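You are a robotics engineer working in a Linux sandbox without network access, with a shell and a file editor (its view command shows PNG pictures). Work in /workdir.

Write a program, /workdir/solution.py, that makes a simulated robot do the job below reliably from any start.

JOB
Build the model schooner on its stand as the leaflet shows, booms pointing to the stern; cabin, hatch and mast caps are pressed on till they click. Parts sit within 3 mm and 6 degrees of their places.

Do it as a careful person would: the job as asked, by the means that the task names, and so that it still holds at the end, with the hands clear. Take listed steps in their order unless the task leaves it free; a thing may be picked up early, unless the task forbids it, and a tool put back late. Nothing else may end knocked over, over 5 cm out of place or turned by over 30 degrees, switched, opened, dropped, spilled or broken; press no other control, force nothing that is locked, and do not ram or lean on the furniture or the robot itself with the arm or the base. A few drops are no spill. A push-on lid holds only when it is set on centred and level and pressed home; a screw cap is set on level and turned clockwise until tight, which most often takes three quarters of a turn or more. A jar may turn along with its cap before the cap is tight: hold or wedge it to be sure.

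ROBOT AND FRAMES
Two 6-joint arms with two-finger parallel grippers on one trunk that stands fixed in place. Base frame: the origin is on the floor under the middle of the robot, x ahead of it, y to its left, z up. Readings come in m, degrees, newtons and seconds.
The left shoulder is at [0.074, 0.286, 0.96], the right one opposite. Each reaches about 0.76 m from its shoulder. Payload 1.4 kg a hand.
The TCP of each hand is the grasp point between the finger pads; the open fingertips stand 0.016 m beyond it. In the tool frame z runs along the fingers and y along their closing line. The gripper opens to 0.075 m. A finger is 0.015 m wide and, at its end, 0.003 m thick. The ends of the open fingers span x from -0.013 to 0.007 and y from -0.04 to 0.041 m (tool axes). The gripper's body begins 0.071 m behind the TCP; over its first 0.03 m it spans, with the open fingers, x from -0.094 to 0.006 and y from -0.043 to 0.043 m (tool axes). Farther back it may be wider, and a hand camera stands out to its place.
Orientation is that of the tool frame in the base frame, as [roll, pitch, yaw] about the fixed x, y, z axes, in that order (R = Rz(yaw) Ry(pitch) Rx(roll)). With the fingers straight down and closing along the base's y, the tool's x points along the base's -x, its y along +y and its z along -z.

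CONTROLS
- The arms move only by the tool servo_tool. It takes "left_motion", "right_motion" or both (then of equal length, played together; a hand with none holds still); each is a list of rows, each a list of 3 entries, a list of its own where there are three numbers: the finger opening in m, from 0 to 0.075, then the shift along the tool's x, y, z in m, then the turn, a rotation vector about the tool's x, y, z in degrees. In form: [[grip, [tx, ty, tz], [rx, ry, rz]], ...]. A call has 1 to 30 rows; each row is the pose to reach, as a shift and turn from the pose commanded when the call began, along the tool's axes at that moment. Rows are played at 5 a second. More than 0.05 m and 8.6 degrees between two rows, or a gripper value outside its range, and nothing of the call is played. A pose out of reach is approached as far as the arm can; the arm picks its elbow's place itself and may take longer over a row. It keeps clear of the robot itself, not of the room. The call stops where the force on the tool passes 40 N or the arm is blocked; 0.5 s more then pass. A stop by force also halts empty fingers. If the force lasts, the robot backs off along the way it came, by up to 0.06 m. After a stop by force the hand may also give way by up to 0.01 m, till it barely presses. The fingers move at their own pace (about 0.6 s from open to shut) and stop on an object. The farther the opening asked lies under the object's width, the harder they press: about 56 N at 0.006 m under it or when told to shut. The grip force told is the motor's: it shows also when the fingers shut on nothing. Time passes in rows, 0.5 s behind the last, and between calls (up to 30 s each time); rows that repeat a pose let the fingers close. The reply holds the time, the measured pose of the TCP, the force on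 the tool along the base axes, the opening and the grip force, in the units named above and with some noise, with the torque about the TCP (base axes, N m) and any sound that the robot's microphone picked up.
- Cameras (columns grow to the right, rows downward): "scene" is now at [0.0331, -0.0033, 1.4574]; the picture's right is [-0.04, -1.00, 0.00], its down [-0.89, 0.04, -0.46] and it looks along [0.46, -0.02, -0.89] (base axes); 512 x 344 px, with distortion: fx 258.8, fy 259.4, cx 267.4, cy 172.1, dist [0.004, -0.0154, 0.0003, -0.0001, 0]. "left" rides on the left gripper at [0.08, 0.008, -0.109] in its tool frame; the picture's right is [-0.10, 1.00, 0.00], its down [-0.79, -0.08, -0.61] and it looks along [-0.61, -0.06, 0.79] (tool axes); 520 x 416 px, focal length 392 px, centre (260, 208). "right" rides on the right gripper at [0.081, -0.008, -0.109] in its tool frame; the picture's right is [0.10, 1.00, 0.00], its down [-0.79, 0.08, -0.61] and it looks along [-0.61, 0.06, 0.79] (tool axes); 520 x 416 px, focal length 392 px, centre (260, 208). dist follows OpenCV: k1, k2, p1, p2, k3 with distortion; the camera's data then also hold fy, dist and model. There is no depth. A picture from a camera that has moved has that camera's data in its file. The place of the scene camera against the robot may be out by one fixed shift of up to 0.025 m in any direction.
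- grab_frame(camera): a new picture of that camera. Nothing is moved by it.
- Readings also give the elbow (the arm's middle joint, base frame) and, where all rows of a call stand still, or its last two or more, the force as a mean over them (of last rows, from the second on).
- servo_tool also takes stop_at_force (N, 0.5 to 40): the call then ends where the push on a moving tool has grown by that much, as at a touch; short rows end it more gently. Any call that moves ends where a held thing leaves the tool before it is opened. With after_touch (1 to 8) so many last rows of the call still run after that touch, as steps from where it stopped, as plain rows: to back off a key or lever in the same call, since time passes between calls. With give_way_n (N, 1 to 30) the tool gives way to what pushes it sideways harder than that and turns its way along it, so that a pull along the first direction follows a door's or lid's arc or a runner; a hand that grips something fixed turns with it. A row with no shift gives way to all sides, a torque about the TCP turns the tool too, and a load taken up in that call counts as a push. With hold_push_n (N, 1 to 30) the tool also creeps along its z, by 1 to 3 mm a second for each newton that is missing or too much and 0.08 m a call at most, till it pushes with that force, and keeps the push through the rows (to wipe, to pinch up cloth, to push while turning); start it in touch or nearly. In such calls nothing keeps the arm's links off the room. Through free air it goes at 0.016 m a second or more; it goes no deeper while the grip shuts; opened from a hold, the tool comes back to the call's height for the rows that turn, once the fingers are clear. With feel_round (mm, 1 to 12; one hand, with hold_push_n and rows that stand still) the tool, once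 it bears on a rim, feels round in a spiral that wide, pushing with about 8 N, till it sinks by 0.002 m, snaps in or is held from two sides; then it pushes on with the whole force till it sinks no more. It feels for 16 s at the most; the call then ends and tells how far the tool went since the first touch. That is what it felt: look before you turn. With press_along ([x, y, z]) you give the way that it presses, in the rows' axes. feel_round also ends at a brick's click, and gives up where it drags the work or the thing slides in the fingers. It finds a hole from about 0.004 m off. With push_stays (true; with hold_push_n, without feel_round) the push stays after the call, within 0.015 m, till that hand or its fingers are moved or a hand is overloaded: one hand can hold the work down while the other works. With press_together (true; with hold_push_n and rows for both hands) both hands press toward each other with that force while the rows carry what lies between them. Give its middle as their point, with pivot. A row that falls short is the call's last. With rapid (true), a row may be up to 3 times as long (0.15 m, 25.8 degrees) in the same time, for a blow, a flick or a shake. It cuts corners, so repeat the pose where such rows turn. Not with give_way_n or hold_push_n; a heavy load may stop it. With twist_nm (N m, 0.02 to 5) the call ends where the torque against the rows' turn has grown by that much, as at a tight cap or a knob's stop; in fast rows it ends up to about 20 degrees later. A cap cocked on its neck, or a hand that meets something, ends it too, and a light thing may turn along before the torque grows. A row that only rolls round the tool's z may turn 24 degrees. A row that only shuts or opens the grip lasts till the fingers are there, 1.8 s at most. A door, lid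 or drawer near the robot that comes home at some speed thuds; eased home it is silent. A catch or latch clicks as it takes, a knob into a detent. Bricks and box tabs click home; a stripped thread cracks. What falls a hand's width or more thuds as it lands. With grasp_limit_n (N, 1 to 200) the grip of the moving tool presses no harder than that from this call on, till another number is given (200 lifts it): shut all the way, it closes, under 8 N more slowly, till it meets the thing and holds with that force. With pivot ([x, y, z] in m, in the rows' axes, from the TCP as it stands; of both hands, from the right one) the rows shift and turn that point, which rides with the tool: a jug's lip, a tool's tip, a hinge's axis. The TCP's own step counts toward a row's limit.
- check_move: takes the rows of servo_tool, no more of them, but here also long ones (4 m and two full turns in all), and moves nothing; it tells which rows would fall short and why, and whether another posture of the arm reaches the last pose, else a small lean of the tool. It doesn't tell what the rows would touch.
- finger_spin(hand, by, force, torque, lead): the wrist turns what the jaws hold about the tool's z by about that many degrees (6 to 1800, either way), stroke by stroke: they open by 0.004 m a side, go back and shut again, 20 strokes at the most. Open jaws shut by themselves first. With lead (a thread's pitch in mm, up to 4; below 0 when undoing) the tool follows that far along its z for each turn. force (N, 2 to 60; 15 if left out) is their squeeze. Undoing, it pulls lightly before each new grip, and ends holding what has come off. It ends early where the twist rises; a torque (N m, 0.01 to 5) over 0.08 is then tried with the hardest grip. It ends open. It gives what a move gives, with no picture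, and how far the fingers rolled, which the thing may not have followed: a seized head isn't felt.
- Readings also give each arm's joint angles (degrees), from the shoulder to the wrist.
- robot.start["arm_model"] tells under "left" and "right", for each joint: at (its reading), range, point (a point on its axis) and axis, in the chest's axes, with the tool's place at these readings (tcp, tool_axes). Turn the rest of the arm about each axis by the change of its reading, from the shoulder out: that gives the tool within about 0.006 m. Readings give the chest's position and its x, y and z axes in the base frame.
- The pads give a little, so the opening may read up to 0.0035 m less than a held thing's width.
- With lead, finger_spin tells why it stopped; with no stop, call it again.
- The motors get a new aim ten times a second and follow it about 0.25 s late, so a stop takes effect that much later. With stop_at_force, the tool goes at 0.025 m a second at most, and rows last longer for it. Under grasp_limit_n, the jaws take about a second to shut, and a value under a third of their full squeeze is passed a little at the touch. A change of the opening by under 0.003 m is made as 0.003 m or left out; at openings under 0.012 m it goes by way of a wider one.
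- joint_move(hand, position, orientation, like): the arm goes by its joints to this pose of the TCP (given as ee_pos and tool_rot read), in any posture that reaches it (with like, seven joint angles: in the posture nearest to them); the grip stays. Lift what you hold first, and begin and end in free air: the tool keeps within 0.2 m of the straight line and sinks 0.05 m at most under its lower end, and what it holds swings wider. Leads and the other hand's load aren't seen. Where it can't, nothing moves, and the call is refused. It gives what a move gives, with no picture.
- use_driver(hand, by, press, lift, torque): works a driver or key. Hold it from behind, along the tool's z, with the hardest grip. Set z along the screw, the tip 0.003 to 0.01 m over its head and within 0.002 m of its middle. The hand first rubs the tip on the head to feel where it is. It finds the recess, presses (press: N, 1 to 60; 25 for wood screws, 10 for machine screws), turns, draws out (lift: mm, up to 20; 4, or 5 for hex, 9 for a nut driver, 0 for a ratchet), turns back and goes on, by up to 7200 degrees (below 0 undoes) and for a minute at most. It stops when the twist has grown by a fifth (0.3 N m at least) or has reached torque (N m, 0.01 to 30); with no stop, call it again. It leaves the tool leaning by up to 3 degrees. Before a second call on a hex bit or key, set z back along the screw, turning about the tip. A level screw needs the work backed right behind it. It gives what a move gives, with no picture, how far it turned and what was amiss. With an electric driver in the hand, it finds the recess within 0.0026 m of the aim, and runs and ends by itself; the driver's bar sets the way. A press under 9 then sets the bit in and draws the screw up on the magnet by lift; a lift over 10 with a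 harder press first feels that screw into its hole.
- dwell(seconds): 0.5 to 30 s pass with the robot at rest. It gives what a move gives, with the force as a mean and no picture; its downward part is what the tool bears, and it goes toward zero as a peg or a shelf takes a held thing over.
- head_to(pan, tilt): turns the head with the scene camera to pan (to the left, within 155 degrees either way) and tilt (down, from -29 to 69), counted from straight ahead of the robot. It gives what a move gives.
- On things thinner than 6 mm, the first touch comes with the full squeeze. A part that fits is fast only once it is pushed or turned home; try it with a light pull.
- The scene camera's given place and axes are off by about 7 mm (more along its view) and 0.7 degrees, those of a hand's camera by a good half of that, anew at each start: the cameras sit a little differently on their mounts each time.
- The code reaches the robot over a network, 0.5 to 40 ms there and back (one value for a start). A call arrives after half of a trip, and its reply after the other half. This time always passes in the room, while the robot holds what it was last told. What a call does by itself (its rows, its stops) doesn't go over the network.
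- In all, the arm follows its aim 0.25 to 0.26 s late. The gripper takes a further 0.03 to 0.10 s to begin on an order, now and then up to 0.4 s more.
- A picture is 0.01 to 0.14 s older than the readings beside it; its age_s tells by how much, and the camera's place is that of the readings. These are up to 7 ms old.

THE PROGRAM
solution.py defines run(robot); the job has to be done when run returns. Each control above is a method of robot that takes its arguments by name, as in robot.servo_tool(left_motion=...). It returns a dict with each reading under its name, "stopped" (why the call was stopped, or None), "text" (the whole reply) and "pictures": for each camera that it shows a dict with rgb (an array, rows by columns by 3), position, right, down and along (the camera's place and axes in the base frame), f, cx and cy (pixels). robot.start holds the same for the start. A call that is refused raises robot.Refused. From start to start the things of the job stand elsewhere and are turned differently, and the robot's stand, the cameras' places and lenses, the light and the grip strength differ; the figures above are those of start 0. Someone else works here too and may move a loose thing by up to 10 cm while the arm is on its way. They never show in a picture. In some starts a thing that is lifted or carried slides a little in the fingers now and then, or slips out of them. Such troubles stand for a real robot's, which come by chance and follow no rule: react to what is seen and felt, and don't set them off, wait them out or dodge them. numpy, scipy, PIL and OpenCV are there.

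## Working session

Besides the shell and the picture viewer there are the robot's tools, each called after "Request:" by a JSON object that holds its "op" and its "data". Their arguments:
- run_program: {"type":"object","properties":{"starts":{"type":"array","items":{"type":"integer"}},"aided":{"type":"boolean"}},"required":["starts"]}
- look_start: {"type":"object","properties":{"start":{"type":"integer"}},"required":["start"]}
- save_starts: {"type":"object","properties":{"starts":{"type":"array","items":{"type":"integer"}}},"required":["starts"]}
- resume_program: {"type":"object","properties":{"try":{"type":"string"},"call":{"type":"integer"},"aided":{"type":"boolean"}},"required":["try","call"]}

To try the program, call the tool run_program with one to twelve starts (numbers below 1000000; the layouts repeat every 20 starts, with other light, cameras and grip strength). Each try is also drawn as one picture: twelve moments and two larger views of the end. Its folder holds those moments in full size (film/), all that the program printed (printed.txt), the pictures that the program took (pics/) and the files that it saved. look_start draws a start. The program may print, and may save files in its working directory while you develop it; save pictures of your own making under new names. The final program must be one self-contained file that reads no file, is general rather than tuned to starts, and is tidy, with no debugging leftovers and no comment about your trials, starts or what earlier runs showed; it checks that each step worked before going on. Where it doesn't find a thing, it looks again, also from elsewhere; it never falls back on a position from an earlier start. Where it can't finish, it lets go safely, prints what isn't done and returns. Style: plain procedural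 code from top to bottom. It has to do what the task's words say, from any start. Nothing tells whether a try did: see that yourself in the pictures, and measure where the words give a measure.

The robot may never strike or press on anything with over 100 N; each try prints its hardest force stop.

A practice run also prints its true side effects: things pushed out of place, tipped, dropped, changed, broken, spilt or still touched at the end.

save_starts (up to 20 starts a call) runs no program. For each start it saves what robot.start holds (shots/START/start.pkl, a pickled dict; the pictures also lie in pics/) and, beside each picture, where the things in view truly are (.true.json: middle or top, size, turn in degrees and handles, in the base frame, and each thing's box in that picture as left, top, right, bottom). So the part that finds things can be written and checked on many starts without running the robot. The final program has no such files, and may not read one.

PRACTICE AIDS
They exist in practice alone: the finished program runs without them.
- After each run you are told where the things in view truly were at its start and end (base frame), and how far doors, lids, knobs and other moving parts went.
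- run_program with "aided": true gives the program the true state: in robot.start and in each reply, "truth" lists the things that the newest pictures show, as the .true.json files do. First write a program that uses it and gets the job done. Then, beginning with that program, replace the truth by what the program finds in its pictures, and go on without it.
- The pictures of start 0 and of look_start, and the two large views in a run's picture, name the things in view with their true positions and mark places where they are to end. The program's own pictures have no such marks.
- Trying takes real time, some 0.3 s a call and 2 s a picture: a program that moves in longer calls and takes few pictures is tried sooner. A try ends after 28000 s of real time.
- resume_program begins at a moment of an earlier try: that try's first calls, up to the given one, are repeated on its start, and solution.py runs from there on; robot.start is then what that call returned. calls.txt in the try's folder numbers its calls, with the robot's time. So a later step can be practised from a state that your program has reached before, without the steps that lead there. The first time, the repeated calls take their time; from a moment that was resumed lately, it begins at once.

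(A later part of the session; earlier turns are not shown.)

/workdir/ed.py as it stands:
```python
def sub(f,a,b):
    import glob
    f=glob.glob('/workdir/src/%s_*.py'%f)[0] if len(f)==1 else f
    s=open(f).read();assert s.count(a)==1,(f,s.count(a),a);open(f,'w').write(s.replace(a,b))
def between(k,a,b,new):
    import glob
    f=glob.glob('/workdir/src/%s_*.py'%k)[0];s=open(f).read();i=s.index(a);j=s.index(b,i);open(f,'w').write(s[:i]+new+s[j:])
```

View /workdir/v/a.png

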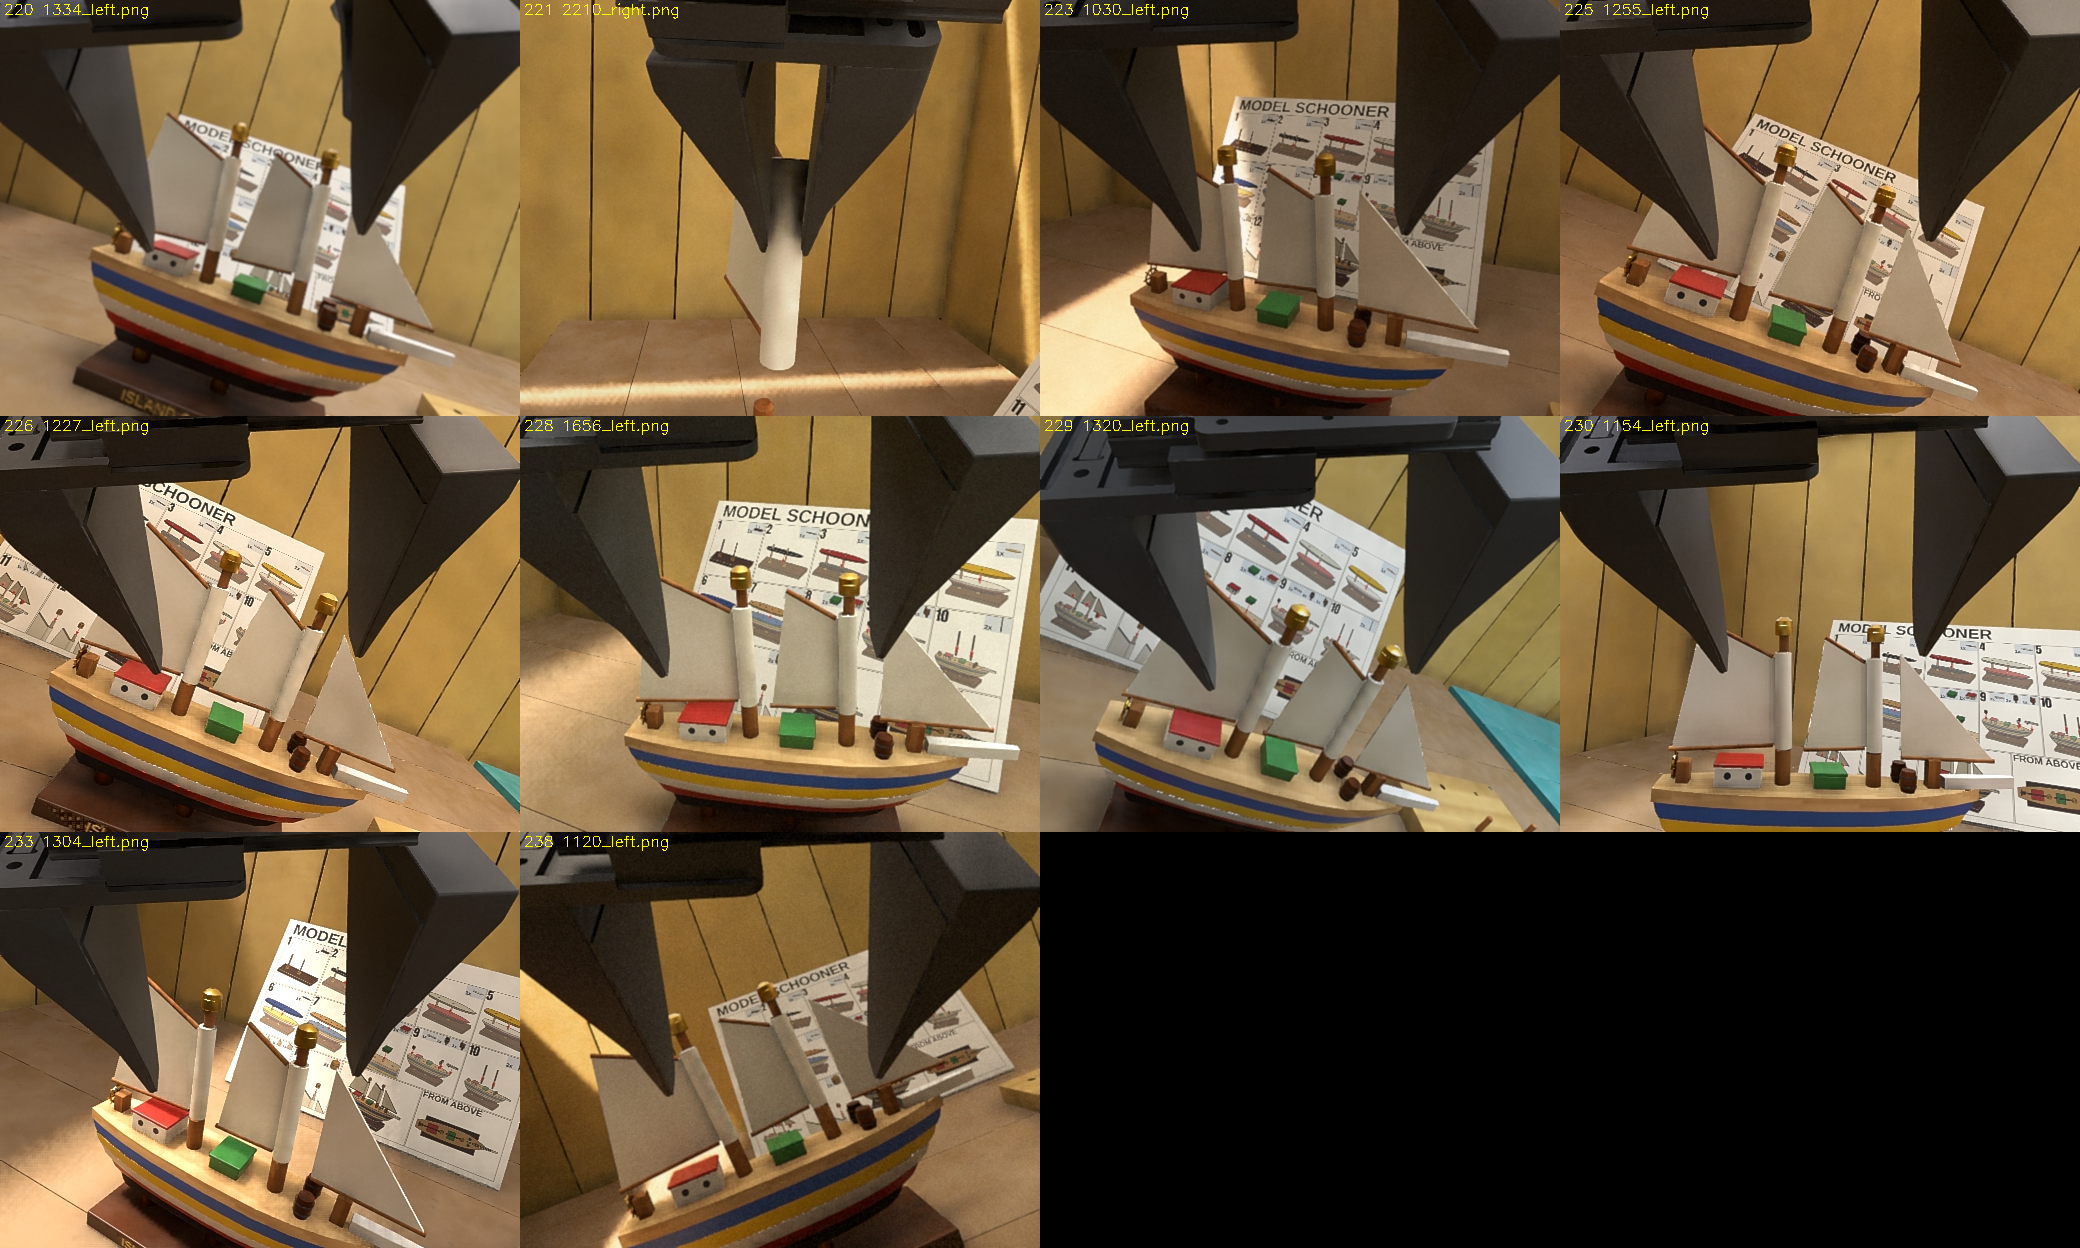

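```bash
cd /workdir && ls && cat build.sh && cat dry.sh ds.sh && wc -l src/* && diff -r src src_v7 | head -200
```

```text
__pycache__
again.py
build.sh
bun2.py
bun3.py
bun4.py
bundle.py
cal1.py
cal2.py
cal3.py
cl.py
dev.py
devlog.py
diag.py
draw.py
dry.sh
dry_solution.py
ds.sh
e1.py
e2.py
e3.py
e_tmp.py
ed.py
ends.py
ev2.py
exp.py
exp2.py
exp3.py
exp4.py
exp5.py
exp6.py
exp7.py
exp8.py
extra_models.py
fake.py
fake0.py
fake1.py
fin.py
fitg.py
jl.py
kin.py
kin_test.py
lg.py
lib0.py
model.py
mont.py
moves.py
oracle.py
pd.py
pics
pk.py
rect.py
rep.py
replay.py
rot.py
rp.py
runs
seg.sh
sh.py
short.py
shots
show.py
shv.py
sl.py
solution.py
src
src_v1
src_v2
src_v3
src_v4
src_v5
src_v6
src_v7
st.py
start0
summ.py
t1.py
t10.py
t11.py
t12.py
t13.py
t14.py
t15.py
t16.py
t17.py
t18.py
t19.py
t2.py
t20.py
t21.py
t22.py
t23.py
t24.py
t25.py
t26.py
t27.py
t28.py
t29.py
t3.py
t30.py
t31.py
t32.py
t33.py
t34.py
t35.py
t36.py
t37.py
t4.py
t40.py
t41.py
t42.py
t43.py
t44.py
t45.py
t46.py
t5.py
t50.py
t51.py
t52.py
t6.py
t60.py
t61.py
t62.py
t7.py
t70.py
t71.py
t72.py
t73.py
t74.py
t75.py
t76.py
t77.py
t78.py
t79.py
t8.py
t80.py
t81.py
t82.py
t83.py
t84.py
t85.py
t86.py
t87.py
t88.py
t89.py
t9.py
t90.py
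t91.py
t92.py
t93.py
t94.py
t95.py
t96.py
t97.py
top.py
tr.py
tx.py
upto.py
v
wmap.py
#!/bin/bash
# build.sh dev [sim-time limit] | build.sh final
cd /workdir
if [ "$1" = final ]; then cat src/*.py | grep -v '#D$' > solution.py
else (cat src/*.py devlog.py; echo "LIMIT = ${2:-0}") > solution.py; fi
python -m py_compile solution.py && wc -l solution.py
#!/bin/bash
# dry.sh N.. : dry runs, two at a time -> v/dry/N.txt
export OMP_NUM_THREADS=1 OPENBLAS_NUM_THREADS=1; mkdir -p /workdir/v/dry; cd /workdir
printf "%s\n" "$@" | xargs -P2 -I{} sh -c 'timeout 1500 python fake.py {} > v/dry/{}.txt 2>&1'
for n in "$@"; do echo "$n: $(grep -c legs v/dry/$n.txt) moves $(grep -c Trouble v/dry/$n.txt) troubles $(grep -h 'FAILED\|CRASH' v/dry/$n.txt | head -1| cut -c1-60) $(grep -h END v/dry/$n.txt | awk '{printf "%d s cpu %d fitted %d",$3,$11,$13}')"; done
   225 src/a_geom.py
   116 src/b_parts.py
    87 src/c_arm.py
   210 src/d_vision.py
   367 src/e_world.py
   342 src/f_motion.py
   285 src/g_find.py
   492 src/h_plan.py
   471 src/i_work.py
   449 src/j_main.py
  3044 total
diff -r src/g_find.py src_v7/g_find.py
167,172d166
< def end_for_end(name, pose):
<     """Poses in which a plank covers about the same ground the other way round."""
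<     shape = SHAPES[name]
<     return [pose @ frame(X * (2 * shape.centre[0] - share * shape.radius), turn(Z * np.pi)) for share in (0.1, 0.18, 0.26, 0.34) if name in PLANKS]
< 
< 
174,175c168,169
<     """Whether a loose part suits the view clearly better the other way round or with another side up."""
<     if not is_loose(thing) or thing.socket or thing not in view.fits:
---
>     """Whether a small loose part suits the view much better with another side up."""
>     if thing.name in BIG or thing.socket or thing not in view.fits:
177,181c171,173
<     shape, pose, view = thing.shape, pose_of(thing), aim_view(view, [thing])
<     fits = [rate(fit_shape(shape, other, view, spread((4, 4, 1), (0.7, 0.7, 6)), (8, 4, 2)), shape, view) for other in end_for_end(thing.name, pose)]
<     fits = [view.fits[thing], *(fits or sightings(view, thing.name, middle_of(thing), 0.015))]
<     same = [fit.merit for fit in fits if min(norm(step_between(fit.pose @ spin, pose)[3:]) for spin in spins_of(thing.name)) < 35 * DEG]
<     return any(fit.merit > 1.1 * max([0, *same]) + 5 for fit in fits)
---
>     fits = sightings(aim_view(view, [thing]), thing.name, middle_of(thing), 0.015)
>     same = [fit.merit for fit in (view.fits[thing], *fits) if fit.pose[2, :3] @ pose_of(thing)[2, :3] > 0.8]
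>     return any(fit.merit > 1.15 * max([0, *same]) + 8 for fit in fits)
231c223
<     fits += [joint_fit(name, other, views, False) for other in ([pose] if socket_at(name, pose) else end_for_end(name, pose)) if views]
---
>     fits += [joint_fit(name, pose, views, False)] if views and socket_at(name, pose) else []
diff -r src/h_plan.py src_v7/h_plan.py
99,103c99,101
<     """A cost for coming near the joints' limits or near the end of the arm's reach."""
<     q = joints_for(arm.parent.local, tools)
<     spare, stretch = leeway(arm, q), np.maximum(0, 1 - (q[..., 2] - LOWEST[2]) / (45 * DEG))
<     costs = np.maximum(0, 1 - spare / (20 * DEG)) ** 2 + np.maximum(0, 1 - spare / (7 * DEG)) ** 2
<     return np.where(spare.min(-1) > DEG, costs.sum(-1) + 1.5 * stretch ** 2, np.inf)
---
>     """A cost for coming near the joints' limits."""
>     spare = leeway(arm, joints_for(arm.parent.local, tools))
>     return np.where(spare.min(-1) > DEG, (np.maximum(0, 1 - spare / (20 * DEG)) ** 2).sum(-1), np.inf)
441c439
<     for share in (0, 0.3, 0.5, 0.7) if abs(along) > 0.6 else (0,):
---
>     for share in (0, 0.35, 0.7) if abs(along) > 0.8 else (0,):
444c442
<         options.append((tools, slants + 3 * (share / along) ** 2))
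---
>         options.append((tools, slants + share))
diff -r src/i_work.py src_v7/i_work.py
55,56c55,56
<         thing.upset = True
<         raise Trouble("the %s doesn't lie as it seemed to" % thing.name)
---
>         lose_track(thing)
>         raise Trouble("the %s lies with another side up" % thing.name)
316c316
<     thing.upset = thing.name in PLANKS or thing.shape.radius < 0.045 or place.parent.name == "tray"
---
>     thing.upset = thing.shape.radius < 0.045 or place.parent.name == "tray"
397c397
<             grip, plan = plan.grip, plan_route(thing, [station(pose_of(thing)), Record(**vars(plan.to) | dict(final=True))], 1)
---
>             plan = plan_route(thing, [station(pose_of(thing)), Record(**vars(plan.to) | dict(final=True))], 1)
399d398
<                 shun(thing, grip)
diff -r src/j_main.py src_v7/j_main.py
3c3
< TRIES = 24
---
> TRIES = 16
74,75d73
<             if lies_otherwise(view, thing):
<                 break
225,226c223
<             nearer = remoteness(middle_of(thing)) - remoteness(middle_of(thing) + shift)
<             cost += min(later.cost, 40 - 100 * nearer if nearer > 0.01 else np.inf) + bother_of(set(swept) - set(later.gone))
---
>             cost += later.cost + bother_of(set(swept) - set(later.gone))
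```

```bash
cd /workdir && export OMP_NUM_THREADS=1 OPENBLAS_NUM_THREADS=1 && sed -n 428,450p src/h_plan.py
```

```text
    """Many poses of the tool whose shut fingertips stand just behind a small part, and a cost for each."""
    cloud = carry(pose_of(thing), thing.shape.cloud)
    tools, slants = fingertips_on(np.array([*cloud.mean(0)[:2], cloud[:, 2].min() + 0.006]), 62, 45, 6000)
    fingers = np.vstack([finger.cloud for finger in FINGERS.values()]) @ tools[:, :3, :3].transpose(0, 2, 1) + tools[:, None, :3, 3]
    ahead = np.where(fingers[..., 2] < cloud[:, 2].max() + 0.006, fingers @ way, -np.inf).max(1) - (cloud @ way).min()
    tools[:, :3, 3] -= np.outer(ahead + 0.004, way)
    return tools, slants + 100 * ahead


def fingertips_atop(thing, way):
    """Many poses of the tool whose shut fingertips rest on a plank, and a cost for each; lengthwise it can be drawn by its end."""
    pose, options = pose_of(thing), []
    tops, along = carry(pose, thing.shape.skin[thing.shape.skin[:, 3:6] @ pose[2, :3] > 0.7, :3]), pose[:3, 0] @ way
    for share in (0, 0.3, 0.5, 0.7) if abs(along) > 0.6 else (0,):
        spot = middle_of(thing) + pose[:3, 0] * np.sign(along) * share * thing.shape.radius
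        tools, slants = fingertips_on(tops[(lengths((tops - spot)[:, :2]) - 3 * tops[:, 2]).argmin()], 62, 25)
        options.append((tools, slants + 3 * (share / along) ** 2))
    return map(np.concatenate, zip(*options))


def plan_drag(thing, shift, without):
    """An arm and a pose of its shut fingers from which they can slide a thing that far, or None."""
    tools, costs = (fingertips_atop if thing.name in PLANKS else fingertips_behind)(thing, unit(shift))
```

```bash
cd /workdir && cat src/j_main.py
```

```text
# ---------------------------------------------------------------- keeping track of things

TRIES = 24
SMALL = ("large gaff", "cabin", "hatch", "bowsprit", "cap", "cask", "helm", "mast", "jib", "small gaff")
EASEL = make_shape([(np.vstack([box((0, 200), (-212, 212), (0,)), box((135, 200), (-235, 235), (275,))]), "black")], step=10)


def slab(xs, ys, top, pose=np.eye(4)):
    """A block that stands on the table, given in metres."""
    return block(np.divide(xs, MM), np.divide(ys, MM), (700, top / MM), 60), pose


def rope_off(things, margin=0.1):
    """Keeps the hands out of where these things may have got to."""
    corners = np.vstack([carry(pose, shape.corners) for shape, pose in placed(things)])
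    (x, y, _), (far_x, far_y, _) = corners.min(0) - margin, corners.max(0) + margin
    world.fixtures["unseen"] = slab((x, far_x), (y, far_y), TRAY_TOP + (0.11 if named("stand") == [] or "stand" in [thing.name for thing in things] else 0.015))


def note_walls():
    """The leaflet stands on a strut before the wall; at each side, another wall or table may begin just beyond the things."""
    sideways = np.concatenate([carry(pose_of(thing), thing.shape.corners)[:, 1] for thing in world.things] + [(-0.5, 0.45)])
    world.fixtures["left"] = slab((0, 0.9), sideways.max() + (0.02, 0.1), 1.4)
    world.fixtures["right"] = slab((0, 0.9), sideways.min() - (0.2, 0.12), 0.9)
    world.fixtures["back"] = slab((0.68, 0.9), (-0.7, 0.7), 1.3)
    for leaflet in named("leaflet"):
        world.fixtures["easel"] = EASEL, pose_of(leaflet)
        world.fixtures["back"] = slab((0.15, 0.25), (-0.9, 0.9), 1.4, shifted(pose_of(leaflet), -Z * pose_of(leaflet)[2, 3]))


def table_cells():
    """The cells of the map where a part may lie."""
    places = MAP.places.reshape(-1, 3) + Z * 0.01
    free = (places[:, 0] > 0.17) & (places[:, 1] > -0.66)
    for shape, pose in (world.fixtures["left"], world.fixtures["back"]) if named("leaflet") else ():
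        free &= clearance(shape, carry(inverse(pose), places)) > -0.05 * (shape is world.fixtures["left"][0])
    free = free.reshape(MAP.size[::-1])
    return free & ~cells_near(named("leaflet"), 0) if named("leaflet") else free


def look_from_the_head():
    """Finds the big things in a picture of the whole table."""
    world.robot.head_to(pan=0, tilt=62)
    view = scene_picture()
    for name in filter(is_missing, BIG):
        for fit in candidates([view], name, MAP.places[..., 0] > 0.17)[:1]:
            log("  scene", name, round(fit.score, 2))  #D
            if fit.score > 0.75:
                pose = resting(name, turn(Z * heading(fit.pose[:3, 0])), carry(fit.pose, SHAPES[name].centre) * (1, 1, 0) + Z * TABLE)
                thing = add_thing(name, pose, spread((40, 40, 0.1), (0.05, 0.05, 5)))
                learn(thing, view.camera, *evidence(fit, pose, spread(1.5, 1)))
                aim_view(view)
    view.fits = {}; say("scene", None, view)  #D


def stock_tray():
    """The kit comes with the masts, the jib and the small gaff in their places on the tray; later views check that."""
    for name in ("mast", "jib", "small gaff"):
        for place in tray_stations(name):
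            if is_missing(name):
                add_thing(name, place.local, spread((0.6, 0.6, 0.2), (0.7, 0.7, 0.1 if name == "mast" else 3)), place.parent, place)


def confirm(thing):
    """Looks for a thing where it was last seen, from up to three sides. Returns whether it is there."""
    earlier, laden = [], any(other.parent is thing for other in world.things)
    slip = (thing, spread((40, 40, 0.1), (0.1, 0.1, 12)), frame(middle_of(thing))) if laden and thing.name == "stand" else shove_of(thing)
    for _ in range(2 + laden):
        arm = go_to_see([thing], middle_of(thing), 0.2 + (1.3 + laden) * min(thing.shape.radius, 0.12), earlier)
        if arm:
            view = look(arm, slip)
            say("confirm", thing, view)  #D
            earlier.append(view.pose[:3, 3])
            if lies_otherwise(view, thing):
                break
            if shows(view, thing) and view.fits[thing].score > 0.55:
                thing.confirmed = True
                return True
    return False


def search(names, wanted, most):
    """Surveys the wanted cells of the map with the hands' cameras and finds the missing things of these names."""
    if any(map(is_missing, names)):
        find(names, survey(wanted & table_cells(), most), wanted & table_cells())


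def search_everywhere(names):
    world.fixtures["unseen"] = slab((0.15, 0.9), (-0.7, 0.7), TRAY_TOP + (0.11 if is_missing("stand") or is_missing("large gaff") else 0.015))
    search(names, MAP.places[..., 0] < 0.8, 7)
    del world.fixtures["unseen"]
    world.sought = [name for name in (*world.sought, *names) if is_missing(name)]


def look_round():
    """Calibrates the cameras and finds the kit, with the hands high till all tall things are known."""
    note_walls()
    world.fixtures["unseen"] = slab((0.15, 0.9), (-0.7, 0.7), TRAY_TOP + 0.13)
    for arm in world.arms.values():
        park(arm)
        calibrate_mount(arm)
    look_from_the_head()
    stock_tray()
    note_walls()
    views = []
    for arm in world.arms.values():
        plain = [thing for thing in world.things if thing.name in BIG[:4]]
        for thing in sorted(plain, key=lambda thing: norm(middle_of(thing) - arm.parent.local[:3, 3]))[:3]:
            if go_to_see([thing], middle_of(thing), 0.38, arms=[arm]):
                views.append(study(calibrate_mount(arm)))
                say("lock", thing, views[-1])  #D
        park(arm)
    kit = [thing for thing in world.things if thing.name != "leaflet"]
    wanted = table_cells() & (cells_near(kit, 0.15) if len(kit) > 8 else True)
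    views += survey(wanted, 6)
    for thing in list(world.things):
        if thing.name != "leaflet" and thing in world.things and not any(shows(view, thing) for view in views) and not confirm(thing):
            forget(thing)
    lacked_tray, world.lost = is_missing("tray"), []
    find(BIG, views, wanted)
    if lacked_tray:
        stock_tray()
    note_walls()
    for tray in named("tray"):
        find(["large gaff"], views, cells_near([tray], 0))
    find(["large gaff"], views, wanted)
    if not is_missing("large gaff"):
        world.fixtures["unseen"] = slab((0.15, 0.9), (-0.7, 0.7), TRAY_TOP + 0.015)
    find(SMALL[1:], views, wanted)
    search_everywhere(BIG + SMALL)
    note_walls()
    report_things(); dump_world('world.pkl')  #D


def note_loss(thing):
    """A held thing has left the fingers: it has slid home if it was on a pin or in a hole, else it has to be found again."""
    thing.misses = 2
    let_go(thing, thing.socket)
    if not thing.socket:
        forget(thing)


def take_stock():
    """Frees a held part, and looks again for all that isn't where it was."""
    world.fixtures.pop("unseen", None)
    for load in filter(None, map(load_of, world.arms.values())):
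        if has_slipped(load):
            note_loss(load)
        elif load.socket and load.clicked:
            let_go(load, load.socket)
        elif load.socket:
            lift(load)
    doubted = [thing for thing in world.things if (thing.misses >= 2 or thing.upset) and thing.parent not in world.arms.values()
               and (is_loose(thing) or thing.name == "stand")]
    for arm in world.arms.values() if doubted or world.lost else ():
        park(arm)
    for thing in doubted:
        rope_off([thing])
        if thing.upset or (thing.misses >= 2 and not confirm(thing)):
            if world.fitted and thing.name == "stand":
                raise Trouble("the stand isn't where it was")
            forget(thing)
    while world.lost:
        lost = world.lost.pop()
        rope_off([lost])
        search([lost.name], cells_near([lost], 0.13), 2)
        if is_missing(lost.name) and middle_of(lost)[2] < TRAY_TOP + 0.03:
            inspect(lost.name, lost.local)
        search_everywhere([lost.name])
        report_things()  #D
    world.fixtures.pop("unseen", None)


def need(name):
    """The loose things of this name; they are looked for if none is known."""
    for _ in range(2):
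        things = [thing for thing in named(name) if thing not in world.fitted.values()]
        if things:
            return things
        search_everywhere([name])
    raise Trouble("the %s can't be found" % name)


# ---------------------------------------------------------------- making room

def neighbours_of(thing, distance):
    """The loose things within that distance, the nearest first."""
    gaps = {other: apart(*placed([other, thing]), distance) for other in world.things if other is not thing and is_loose(other)}
    return sorted((other for other in gaps if gaps[other] < distance), key=gaps.get)


def lies_on(other, thing):
    """Whether lifting the thing would lift the other one too."""
    return not other.socket and not thing.socket and middle_of(other)[2] > middle_of(thing)[2] - 0.02 and apart(
        (thing.shape, shifted(pose_of(thing), Z * 0.006)), *placed([other]), 0.01) < min(0, apart(*placed([thing, other]), 0.01) - MM)


def drag_shifts(thing, others):
    """The shifts by which a thing could be dragged if these others were gone, the most promising first."""
    pose, options = shifted(pose_of(thing), Z * 0.003), []
    around = boxed([(placed(other for other in world.things if other is not thing and other not in others), 0)])
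    on_table = carry(pose, thing.shape.corners)[:, 2].min() < TABLE + 0.008
    for angle, length in itertools.product(np.arange(12) * np.pi / 6, (0.03, 0.06, 0.1, 0.14, 0.19)[:5 if on_table else 1]):
        shift = turn(Z * angle) @ X * length
        rooms = [gap([(thing.shape, shifted(pose, shift * share))], around, 0.03, floor=0) for share in np.linspace(0, 1, 6)]
        place = middle_of(thing) + shift
        if min(rooms[1:]) > min(rooms[0], 0.005) - 0.5 * MM and (world.table @ (*place[:2], 1)).max() < -0.01:
            options.append((remoteness(place) + 0.5 * length - 1.5 * rooms[-1], len(options), shift))
    return [shift for _, _, shift in sorted(options)] if not thing.socket and ("gaff" not in thing.name or pose[2, 2] < 0.5) else []


def make_room(thing, patience):
    """Takes the first step of the easiest way to a grip on a thing: a neighbour is put away, or the thing is dragged or put elsewhere."""
    pose, others = pose_of(thing), [other for other in neighbours_of(thing, 0.25) if not lies_on(thing, other)]
    grip = easiest_grip(thing, pose, others)
    least, gone, room, pull = grip.cost + 2 * world.failures * (not grip.gone), grip.gone, grip.bodies, None
    for shift in drag_shifts(thing, others)[:12]:
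        path = [(thing.shape, shifted(pose, shift * share + Z * 0.003)) for share in (0.25, 0.5, 0.75, 1)]
        swept = in_the_path(path, others)
        cost = (1.5 if thing.name in PLANKS else 13 if thing.name in ROUND else 8) + 10 * norm(shift)
        plan = cost + bother_of(swept) < least and (plan_drag(thing, shift, swept) or plan_drag(thing, shift, others))
        if plan:
            path += bodies_along(*plan, (0, shift / 2, shift, way_off(plan[1])), 0)
            swept, later = in_the_path(path, others), easiest_grip(thing, shifted(pose, shift), others)
            nearer = remoteness(middle_of(thing)) - remoteness(middle_of(thing) + shift)
            cost += min(later.cost, 40 - 100 * nearer if nearer > 0.01 else np.inf) + bother_of(set(swept) - set(later.gone))
            if cost < least:
                least, gone, room, pull = cost, swept, path + later.bodies, (shift, plan)
    log("  room", thing.name, round(least, 1), [other.name for other in gone], pull and pull[0] * 1000)  #D
    world.reserved = world.reserved + room if patience < 1 else room
    if gone:
        put_away(min(gone, key=lambda other: middle_of(other)[0]), patience)
    elif pull:
        drag(thing, *pull)
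    elif np.isfinite(least):
        log("snatch", thing.name, grip.arm.name, grip.lines, round(grip.width * 1000), np.arcsin((pose @ grip.spin @ grip.grip)[2, :3]) / DEG)  #D
        pick_up(thing, grip)
        if not grip.lines.any():
            bring_near(thing, pose[:3, :3])


def bring_near(thing, rest):
    """Sets a thing that is held anyhow down in a handy place, with the same side up as before, to be looked at anew."""
    world.reserved = []
    transfer(thing, [station(each.local, cost=each.cost + 30 * remoteness(each.local[:3, 3]), final=True)
                     for each in free_stations(thing, 120, [rest])])
    lose_track(thing)


def set_aside(thing):
    """Puts a held thing down anywhere; if the fingers let it lie in no other way, it is set down to topple over."""
    start, tilted = [station(pose_of(thing))], [DOWN @ turn(Y * angle * DEG) @ thing.local[:3, :3] for angle in (0, 20, -20)]
    places = [place for place in spare_stations(thing, 80) if not (place.depth and thing.upset)]
    if plan_route(thing, start + places, 1):
        return transfer(thing, places)
    world.reserved = []
    for overlap, height, rests in itertools.product((0, 0.02), (0, 0.005, 0.012, 0.025), ((), tilted)):
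        places = [station(shifted(each.local, Z * height), cost=each.cost, final=True) for each in free_stations(thing, 80, rests)]
        plan = plan_route(thing, start + places, 1, overlap=overlap)
        if plan:
            thing.out = plan.out
            return put_down(thing, plan.to)
    raise Trouble("there is no place to put the %s down" % thing.name)


def put_away(thing, patience):
    if thing.parent in world.arms.values():
        return set_aside(thing)
    move(thing, spare_stations(thing, 40), patience)


def move(thing, stations, patience=2):
    """Transfers a thing; what lies on it goes first, and room is made if there is no way or the grips keep failing."""
    for load in filter(None, map(load_of, world.arms.values())):
        if load is not thing:
            set_aside(load)
    for other in neighbours_of(thing, 0.004) if patience else ():
        if lies_on(other, thing):
            log("  burden", other.name)  #D
            put_away(other, patience - 1)
    try:
        if patience and world.failures % 4 == 3:
            world.failures += 1
            raise NoRoute("the grips on the %s keep failing" % thing.name)
        return transfer(thing, stations)
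    except NoRoute:
        if thing.parent in world.arms.values():
            set_aside(thing)
        elif patience:
            make_room(thing, patience - 1)
        raise


# ---------------------------------------------------------------- the job

def choose_site():
    """Where to build: athwart the robot, well within the reach of both arms, with little to clear away."""
    need("tray")
    stand = need("stand")[0]
    world.table = ConvexHull(np.vstack([carry(pose_of(thing), thing.shape.corners)[:, :2] for thing in world.things])).equations
    now = *pose_of(stand)[:2, 3], heading(pose_of(stand)[:3, 0]) / DEG
    sites, scale = np.vstack([now, *world.tried, world.random.uniform((0.36, -0.15, -120), (0.53, 0.3, -65), (1500, 3))]), (0.05, 0.08, 25)
    costs = lengths((sites - (0.42, 0, -95)) / scale) ** 2 + 1.5 * (np.arange(len(sites)) > 0)
    costs += sum(0.7 * np.exp(-lengths((sites - tried) / scale) ** 2) for tried in world.tried[2:])
    least = np.inf
    for cost, (x, y, yaw) in sorted(zip(costs, sites.tolist())):
        site = frame((x, y, TABLE), turn(Z * yaw * DEG))
        for thing in world.things:
            if cost < least and thing is not stand and in_the_yard(thing.name, pose_of(thing), site):
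                cost += 100 if not is_loose(thing) or thing.socket else 4 if thing.name in PLANKS else 2 if thing.name == "helm" else 1.2
        if cost < least:
            least, best, world.site = cost, (x, y, yaw), site
    world.tried.append(best)
    log("site", world.site[:2, 3] * 1000, round(heading(world.site[:, 0]) / DEG), round(least, 1))  #D


def clear_the_yard(but=None):
    for thing in list(world.things):
        if is_loose(thing) and thing is not but and not thing.socket and in_the_yard(thing.name, pose_of(thing), world.site, 0.7):
            put_away(thing, 2)


def place_the_stand():
    choose_site()
    stand, place = need("stand")[0], station(world.site, final=True)
    if stand.parent or np.any(np.greater(error_of(stand, place), (0.02, 10 * DEG))):
        clear_the_yard()
        move(stand, [place])
    world.site = pose_of(stand)


def is_within(thing, place):
    """Whether a part is well within what is asked; a gaff also must not have pulled its mast over to one side."""
    if "gaff" in thing.name and abs(place.parent.local[1, 2]) > 3 * DEG:
        return False
    return np.all(np.less(error_of(thing, place), (2.3 * MM, 4.6 * DEG)))


def is_seated(thing, place, eyes):
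    """Looks from two sides whether a part sits as it should."""
    earlier = []
    for eye in [*eyes, None, None]:
        if len(earlier) < 2:
            eye = eye or go_to_see([thing], middle_of(thing), 0.2 + thing.shape.radius, earlier)
        if len(earlier) < 2 and eye:
            view = look(eye, *ship_slips(), shove_of(thing))
            say("check", thing, view, place.parent)  #D
            earlier += [view.pose[:3, 3]] * shows(view, thing)
    thing.misses = 0 if earlier else 2
    report_seat(thing, place)  #D
    if height_over(thing, place) < -MM:
        settle(thing, place)
    return earlier and is_within(thing, place)


def look_on_the_seat(seat):
    """Looks whether a part that has been lost has fallen into its seat."""
    place = seat_stations(seat)[0]
    thing = add_thing(SEATS[seat][0], place.local, spread(0.3, 1), place.parent, place)
    if not is_seated(thing, place, []) or not confirm(thing):
        world.things.remove(thing)


def fit_part(seat):
    """Brings a part to its seat, or goes on with one that is partly there, and checks it."""
    if seat == "keel" and not any(keel.socket for keel in named(seat)) and error_of(need("stand")[0], station(world.site))[0] > 0.03:
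        place_the_stand()
    stations = seat_stations(seat)
    place, world.site = stations[0], pose_of(named("stand")[0])
    if all(thing in world.fitted.values() for thing in named(SEATS[seat][0])):
        look_on_the_seat(seat)
    thing = min(need(SEATS[seat][0]), key=lambda thing: (thing.parent not in world.arms.values(), beside(thing, place)))
    if not is_in_line(thing, place):
        clear_the_yard(thing)
        for jib in named("jib") if seat == "bowsprit" else ():
            if jib.parent is place.parent:
                world.fitted.pop("jib", None)
                put_away(jib, 2)
        eyes = move(thing, stations)
    elif thing.name in CLICKING and not thing.clicked and error_of(thing, place)[1] < 4.6 * DEG:
        eyes = press_on(thing)
    else:
        eyes = [] if is_within(thing, place) else adjust(thing, place)
    if not is_seated(thing, place, eyes):
        raise Trouble("the %s doesn't sit as it should" % seat)
    if thing.name in CLICKING and not thing.clicked:
        raise Trouble("the %s hasn't clicked" % seat)
    settle(thing, place)
    world.fitted[seat], world.reserved = thing, []
    log("FITTED", seat)  #D


def check_the_ship():
    """Looks the ship over from both sides; what has come out of place counts as not fitted again."""
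    parts = {seat: part for seat, part in world.fitted.items() if part.name not in (*PLANKS, "mast")}
    for part in parts.values():
        loosen(part, spread((0.2, 0.2, 0.7), (0.3, 0.3, 5 if "gaff" in part.name else 1)))
    middle, views = middle_of(world.fitted["deck"]) + Z * 0.05, []
    for arm in world.arms.values():
        if go_to_see([world.fitted[seat] for seat in ("deck", "main mast", "foremast")], middle, 0.34, [view.pose[:3, 3] for view in views], arms=[arm]):
            views.append(look(arm, *ship_slips()))
            say("ship", world.fitted["deck"], views[-1])  #D
    for seat, part in parts.items():
        place = seat_stations(seat)[0]
        sits = any(shows(view, part) for view in views) and is_within(part, place) or is_seated(part, place, [])
        if not sits or (part.name in CLICKING and not part.clicked):
            del world.fitted[seat]


def persist(step, *arguments):
    """Does a step; after trouble it takes stock and tries again."""
    for _ in range(TRIES):
        try:
            take_stock()
            return step(*arguments)
        except Exception as trouble:
            print("Trouble:", trouble)
            log("TROUBLE", "" if isinstance(trouble, Trouble) else "CRASH " + _tb.format_exc()[-700:])  #D
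    raise Trouble("a step has failed again and again")


def empty_hands():
    for arm in world.arms.values():
        if load_of(arm):
            set_aside(load_of(arm))
    for arm in world.arms.values():
        park(arm)


def run(robot):
    begin(robot)
    try:
        persist(look_round)
        persist(place_the_stand)
        for _ in range(3):
            for seat in SEATS:
                if seat not in world.fitted:
                    persist(fit_part, seat)
            persist(check_the_ship)
            if len(world.fitted) == len(SEATS):
                break
    except Trouble as trouble:
        print("Giving up:", trouble)
    try:
        persist(empty_hands)
    except Trouble:
        print("The hands couldn't be cleared.")
    missing = [seat for seat in SEATS if seat not in world.fitted]
    print("Not done: " + ", ".join(missing) if missing else "The schooner is built.")
```

```bash
cd /workdir && export OMP_NUM_THREADS=1 OPENBLAS_NUM_THREADS=1 && python - <<'E'
from ed import *
sub('h', "slants + 3 * (share / along) ** 2", "slants + 3 * (share / max(abs(along), 0.6)) ** 2")
E
./build.sh dev 0; cp solution.py dry_solution.py; time FAST=1 timeout 570 ./dry.sh 1 2 4 7 11 12 14 15 16 17 19 13
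```

```text
3129 solution.py
real	6m44.267s
user	11m47.466s
sys	0m15.172s
```

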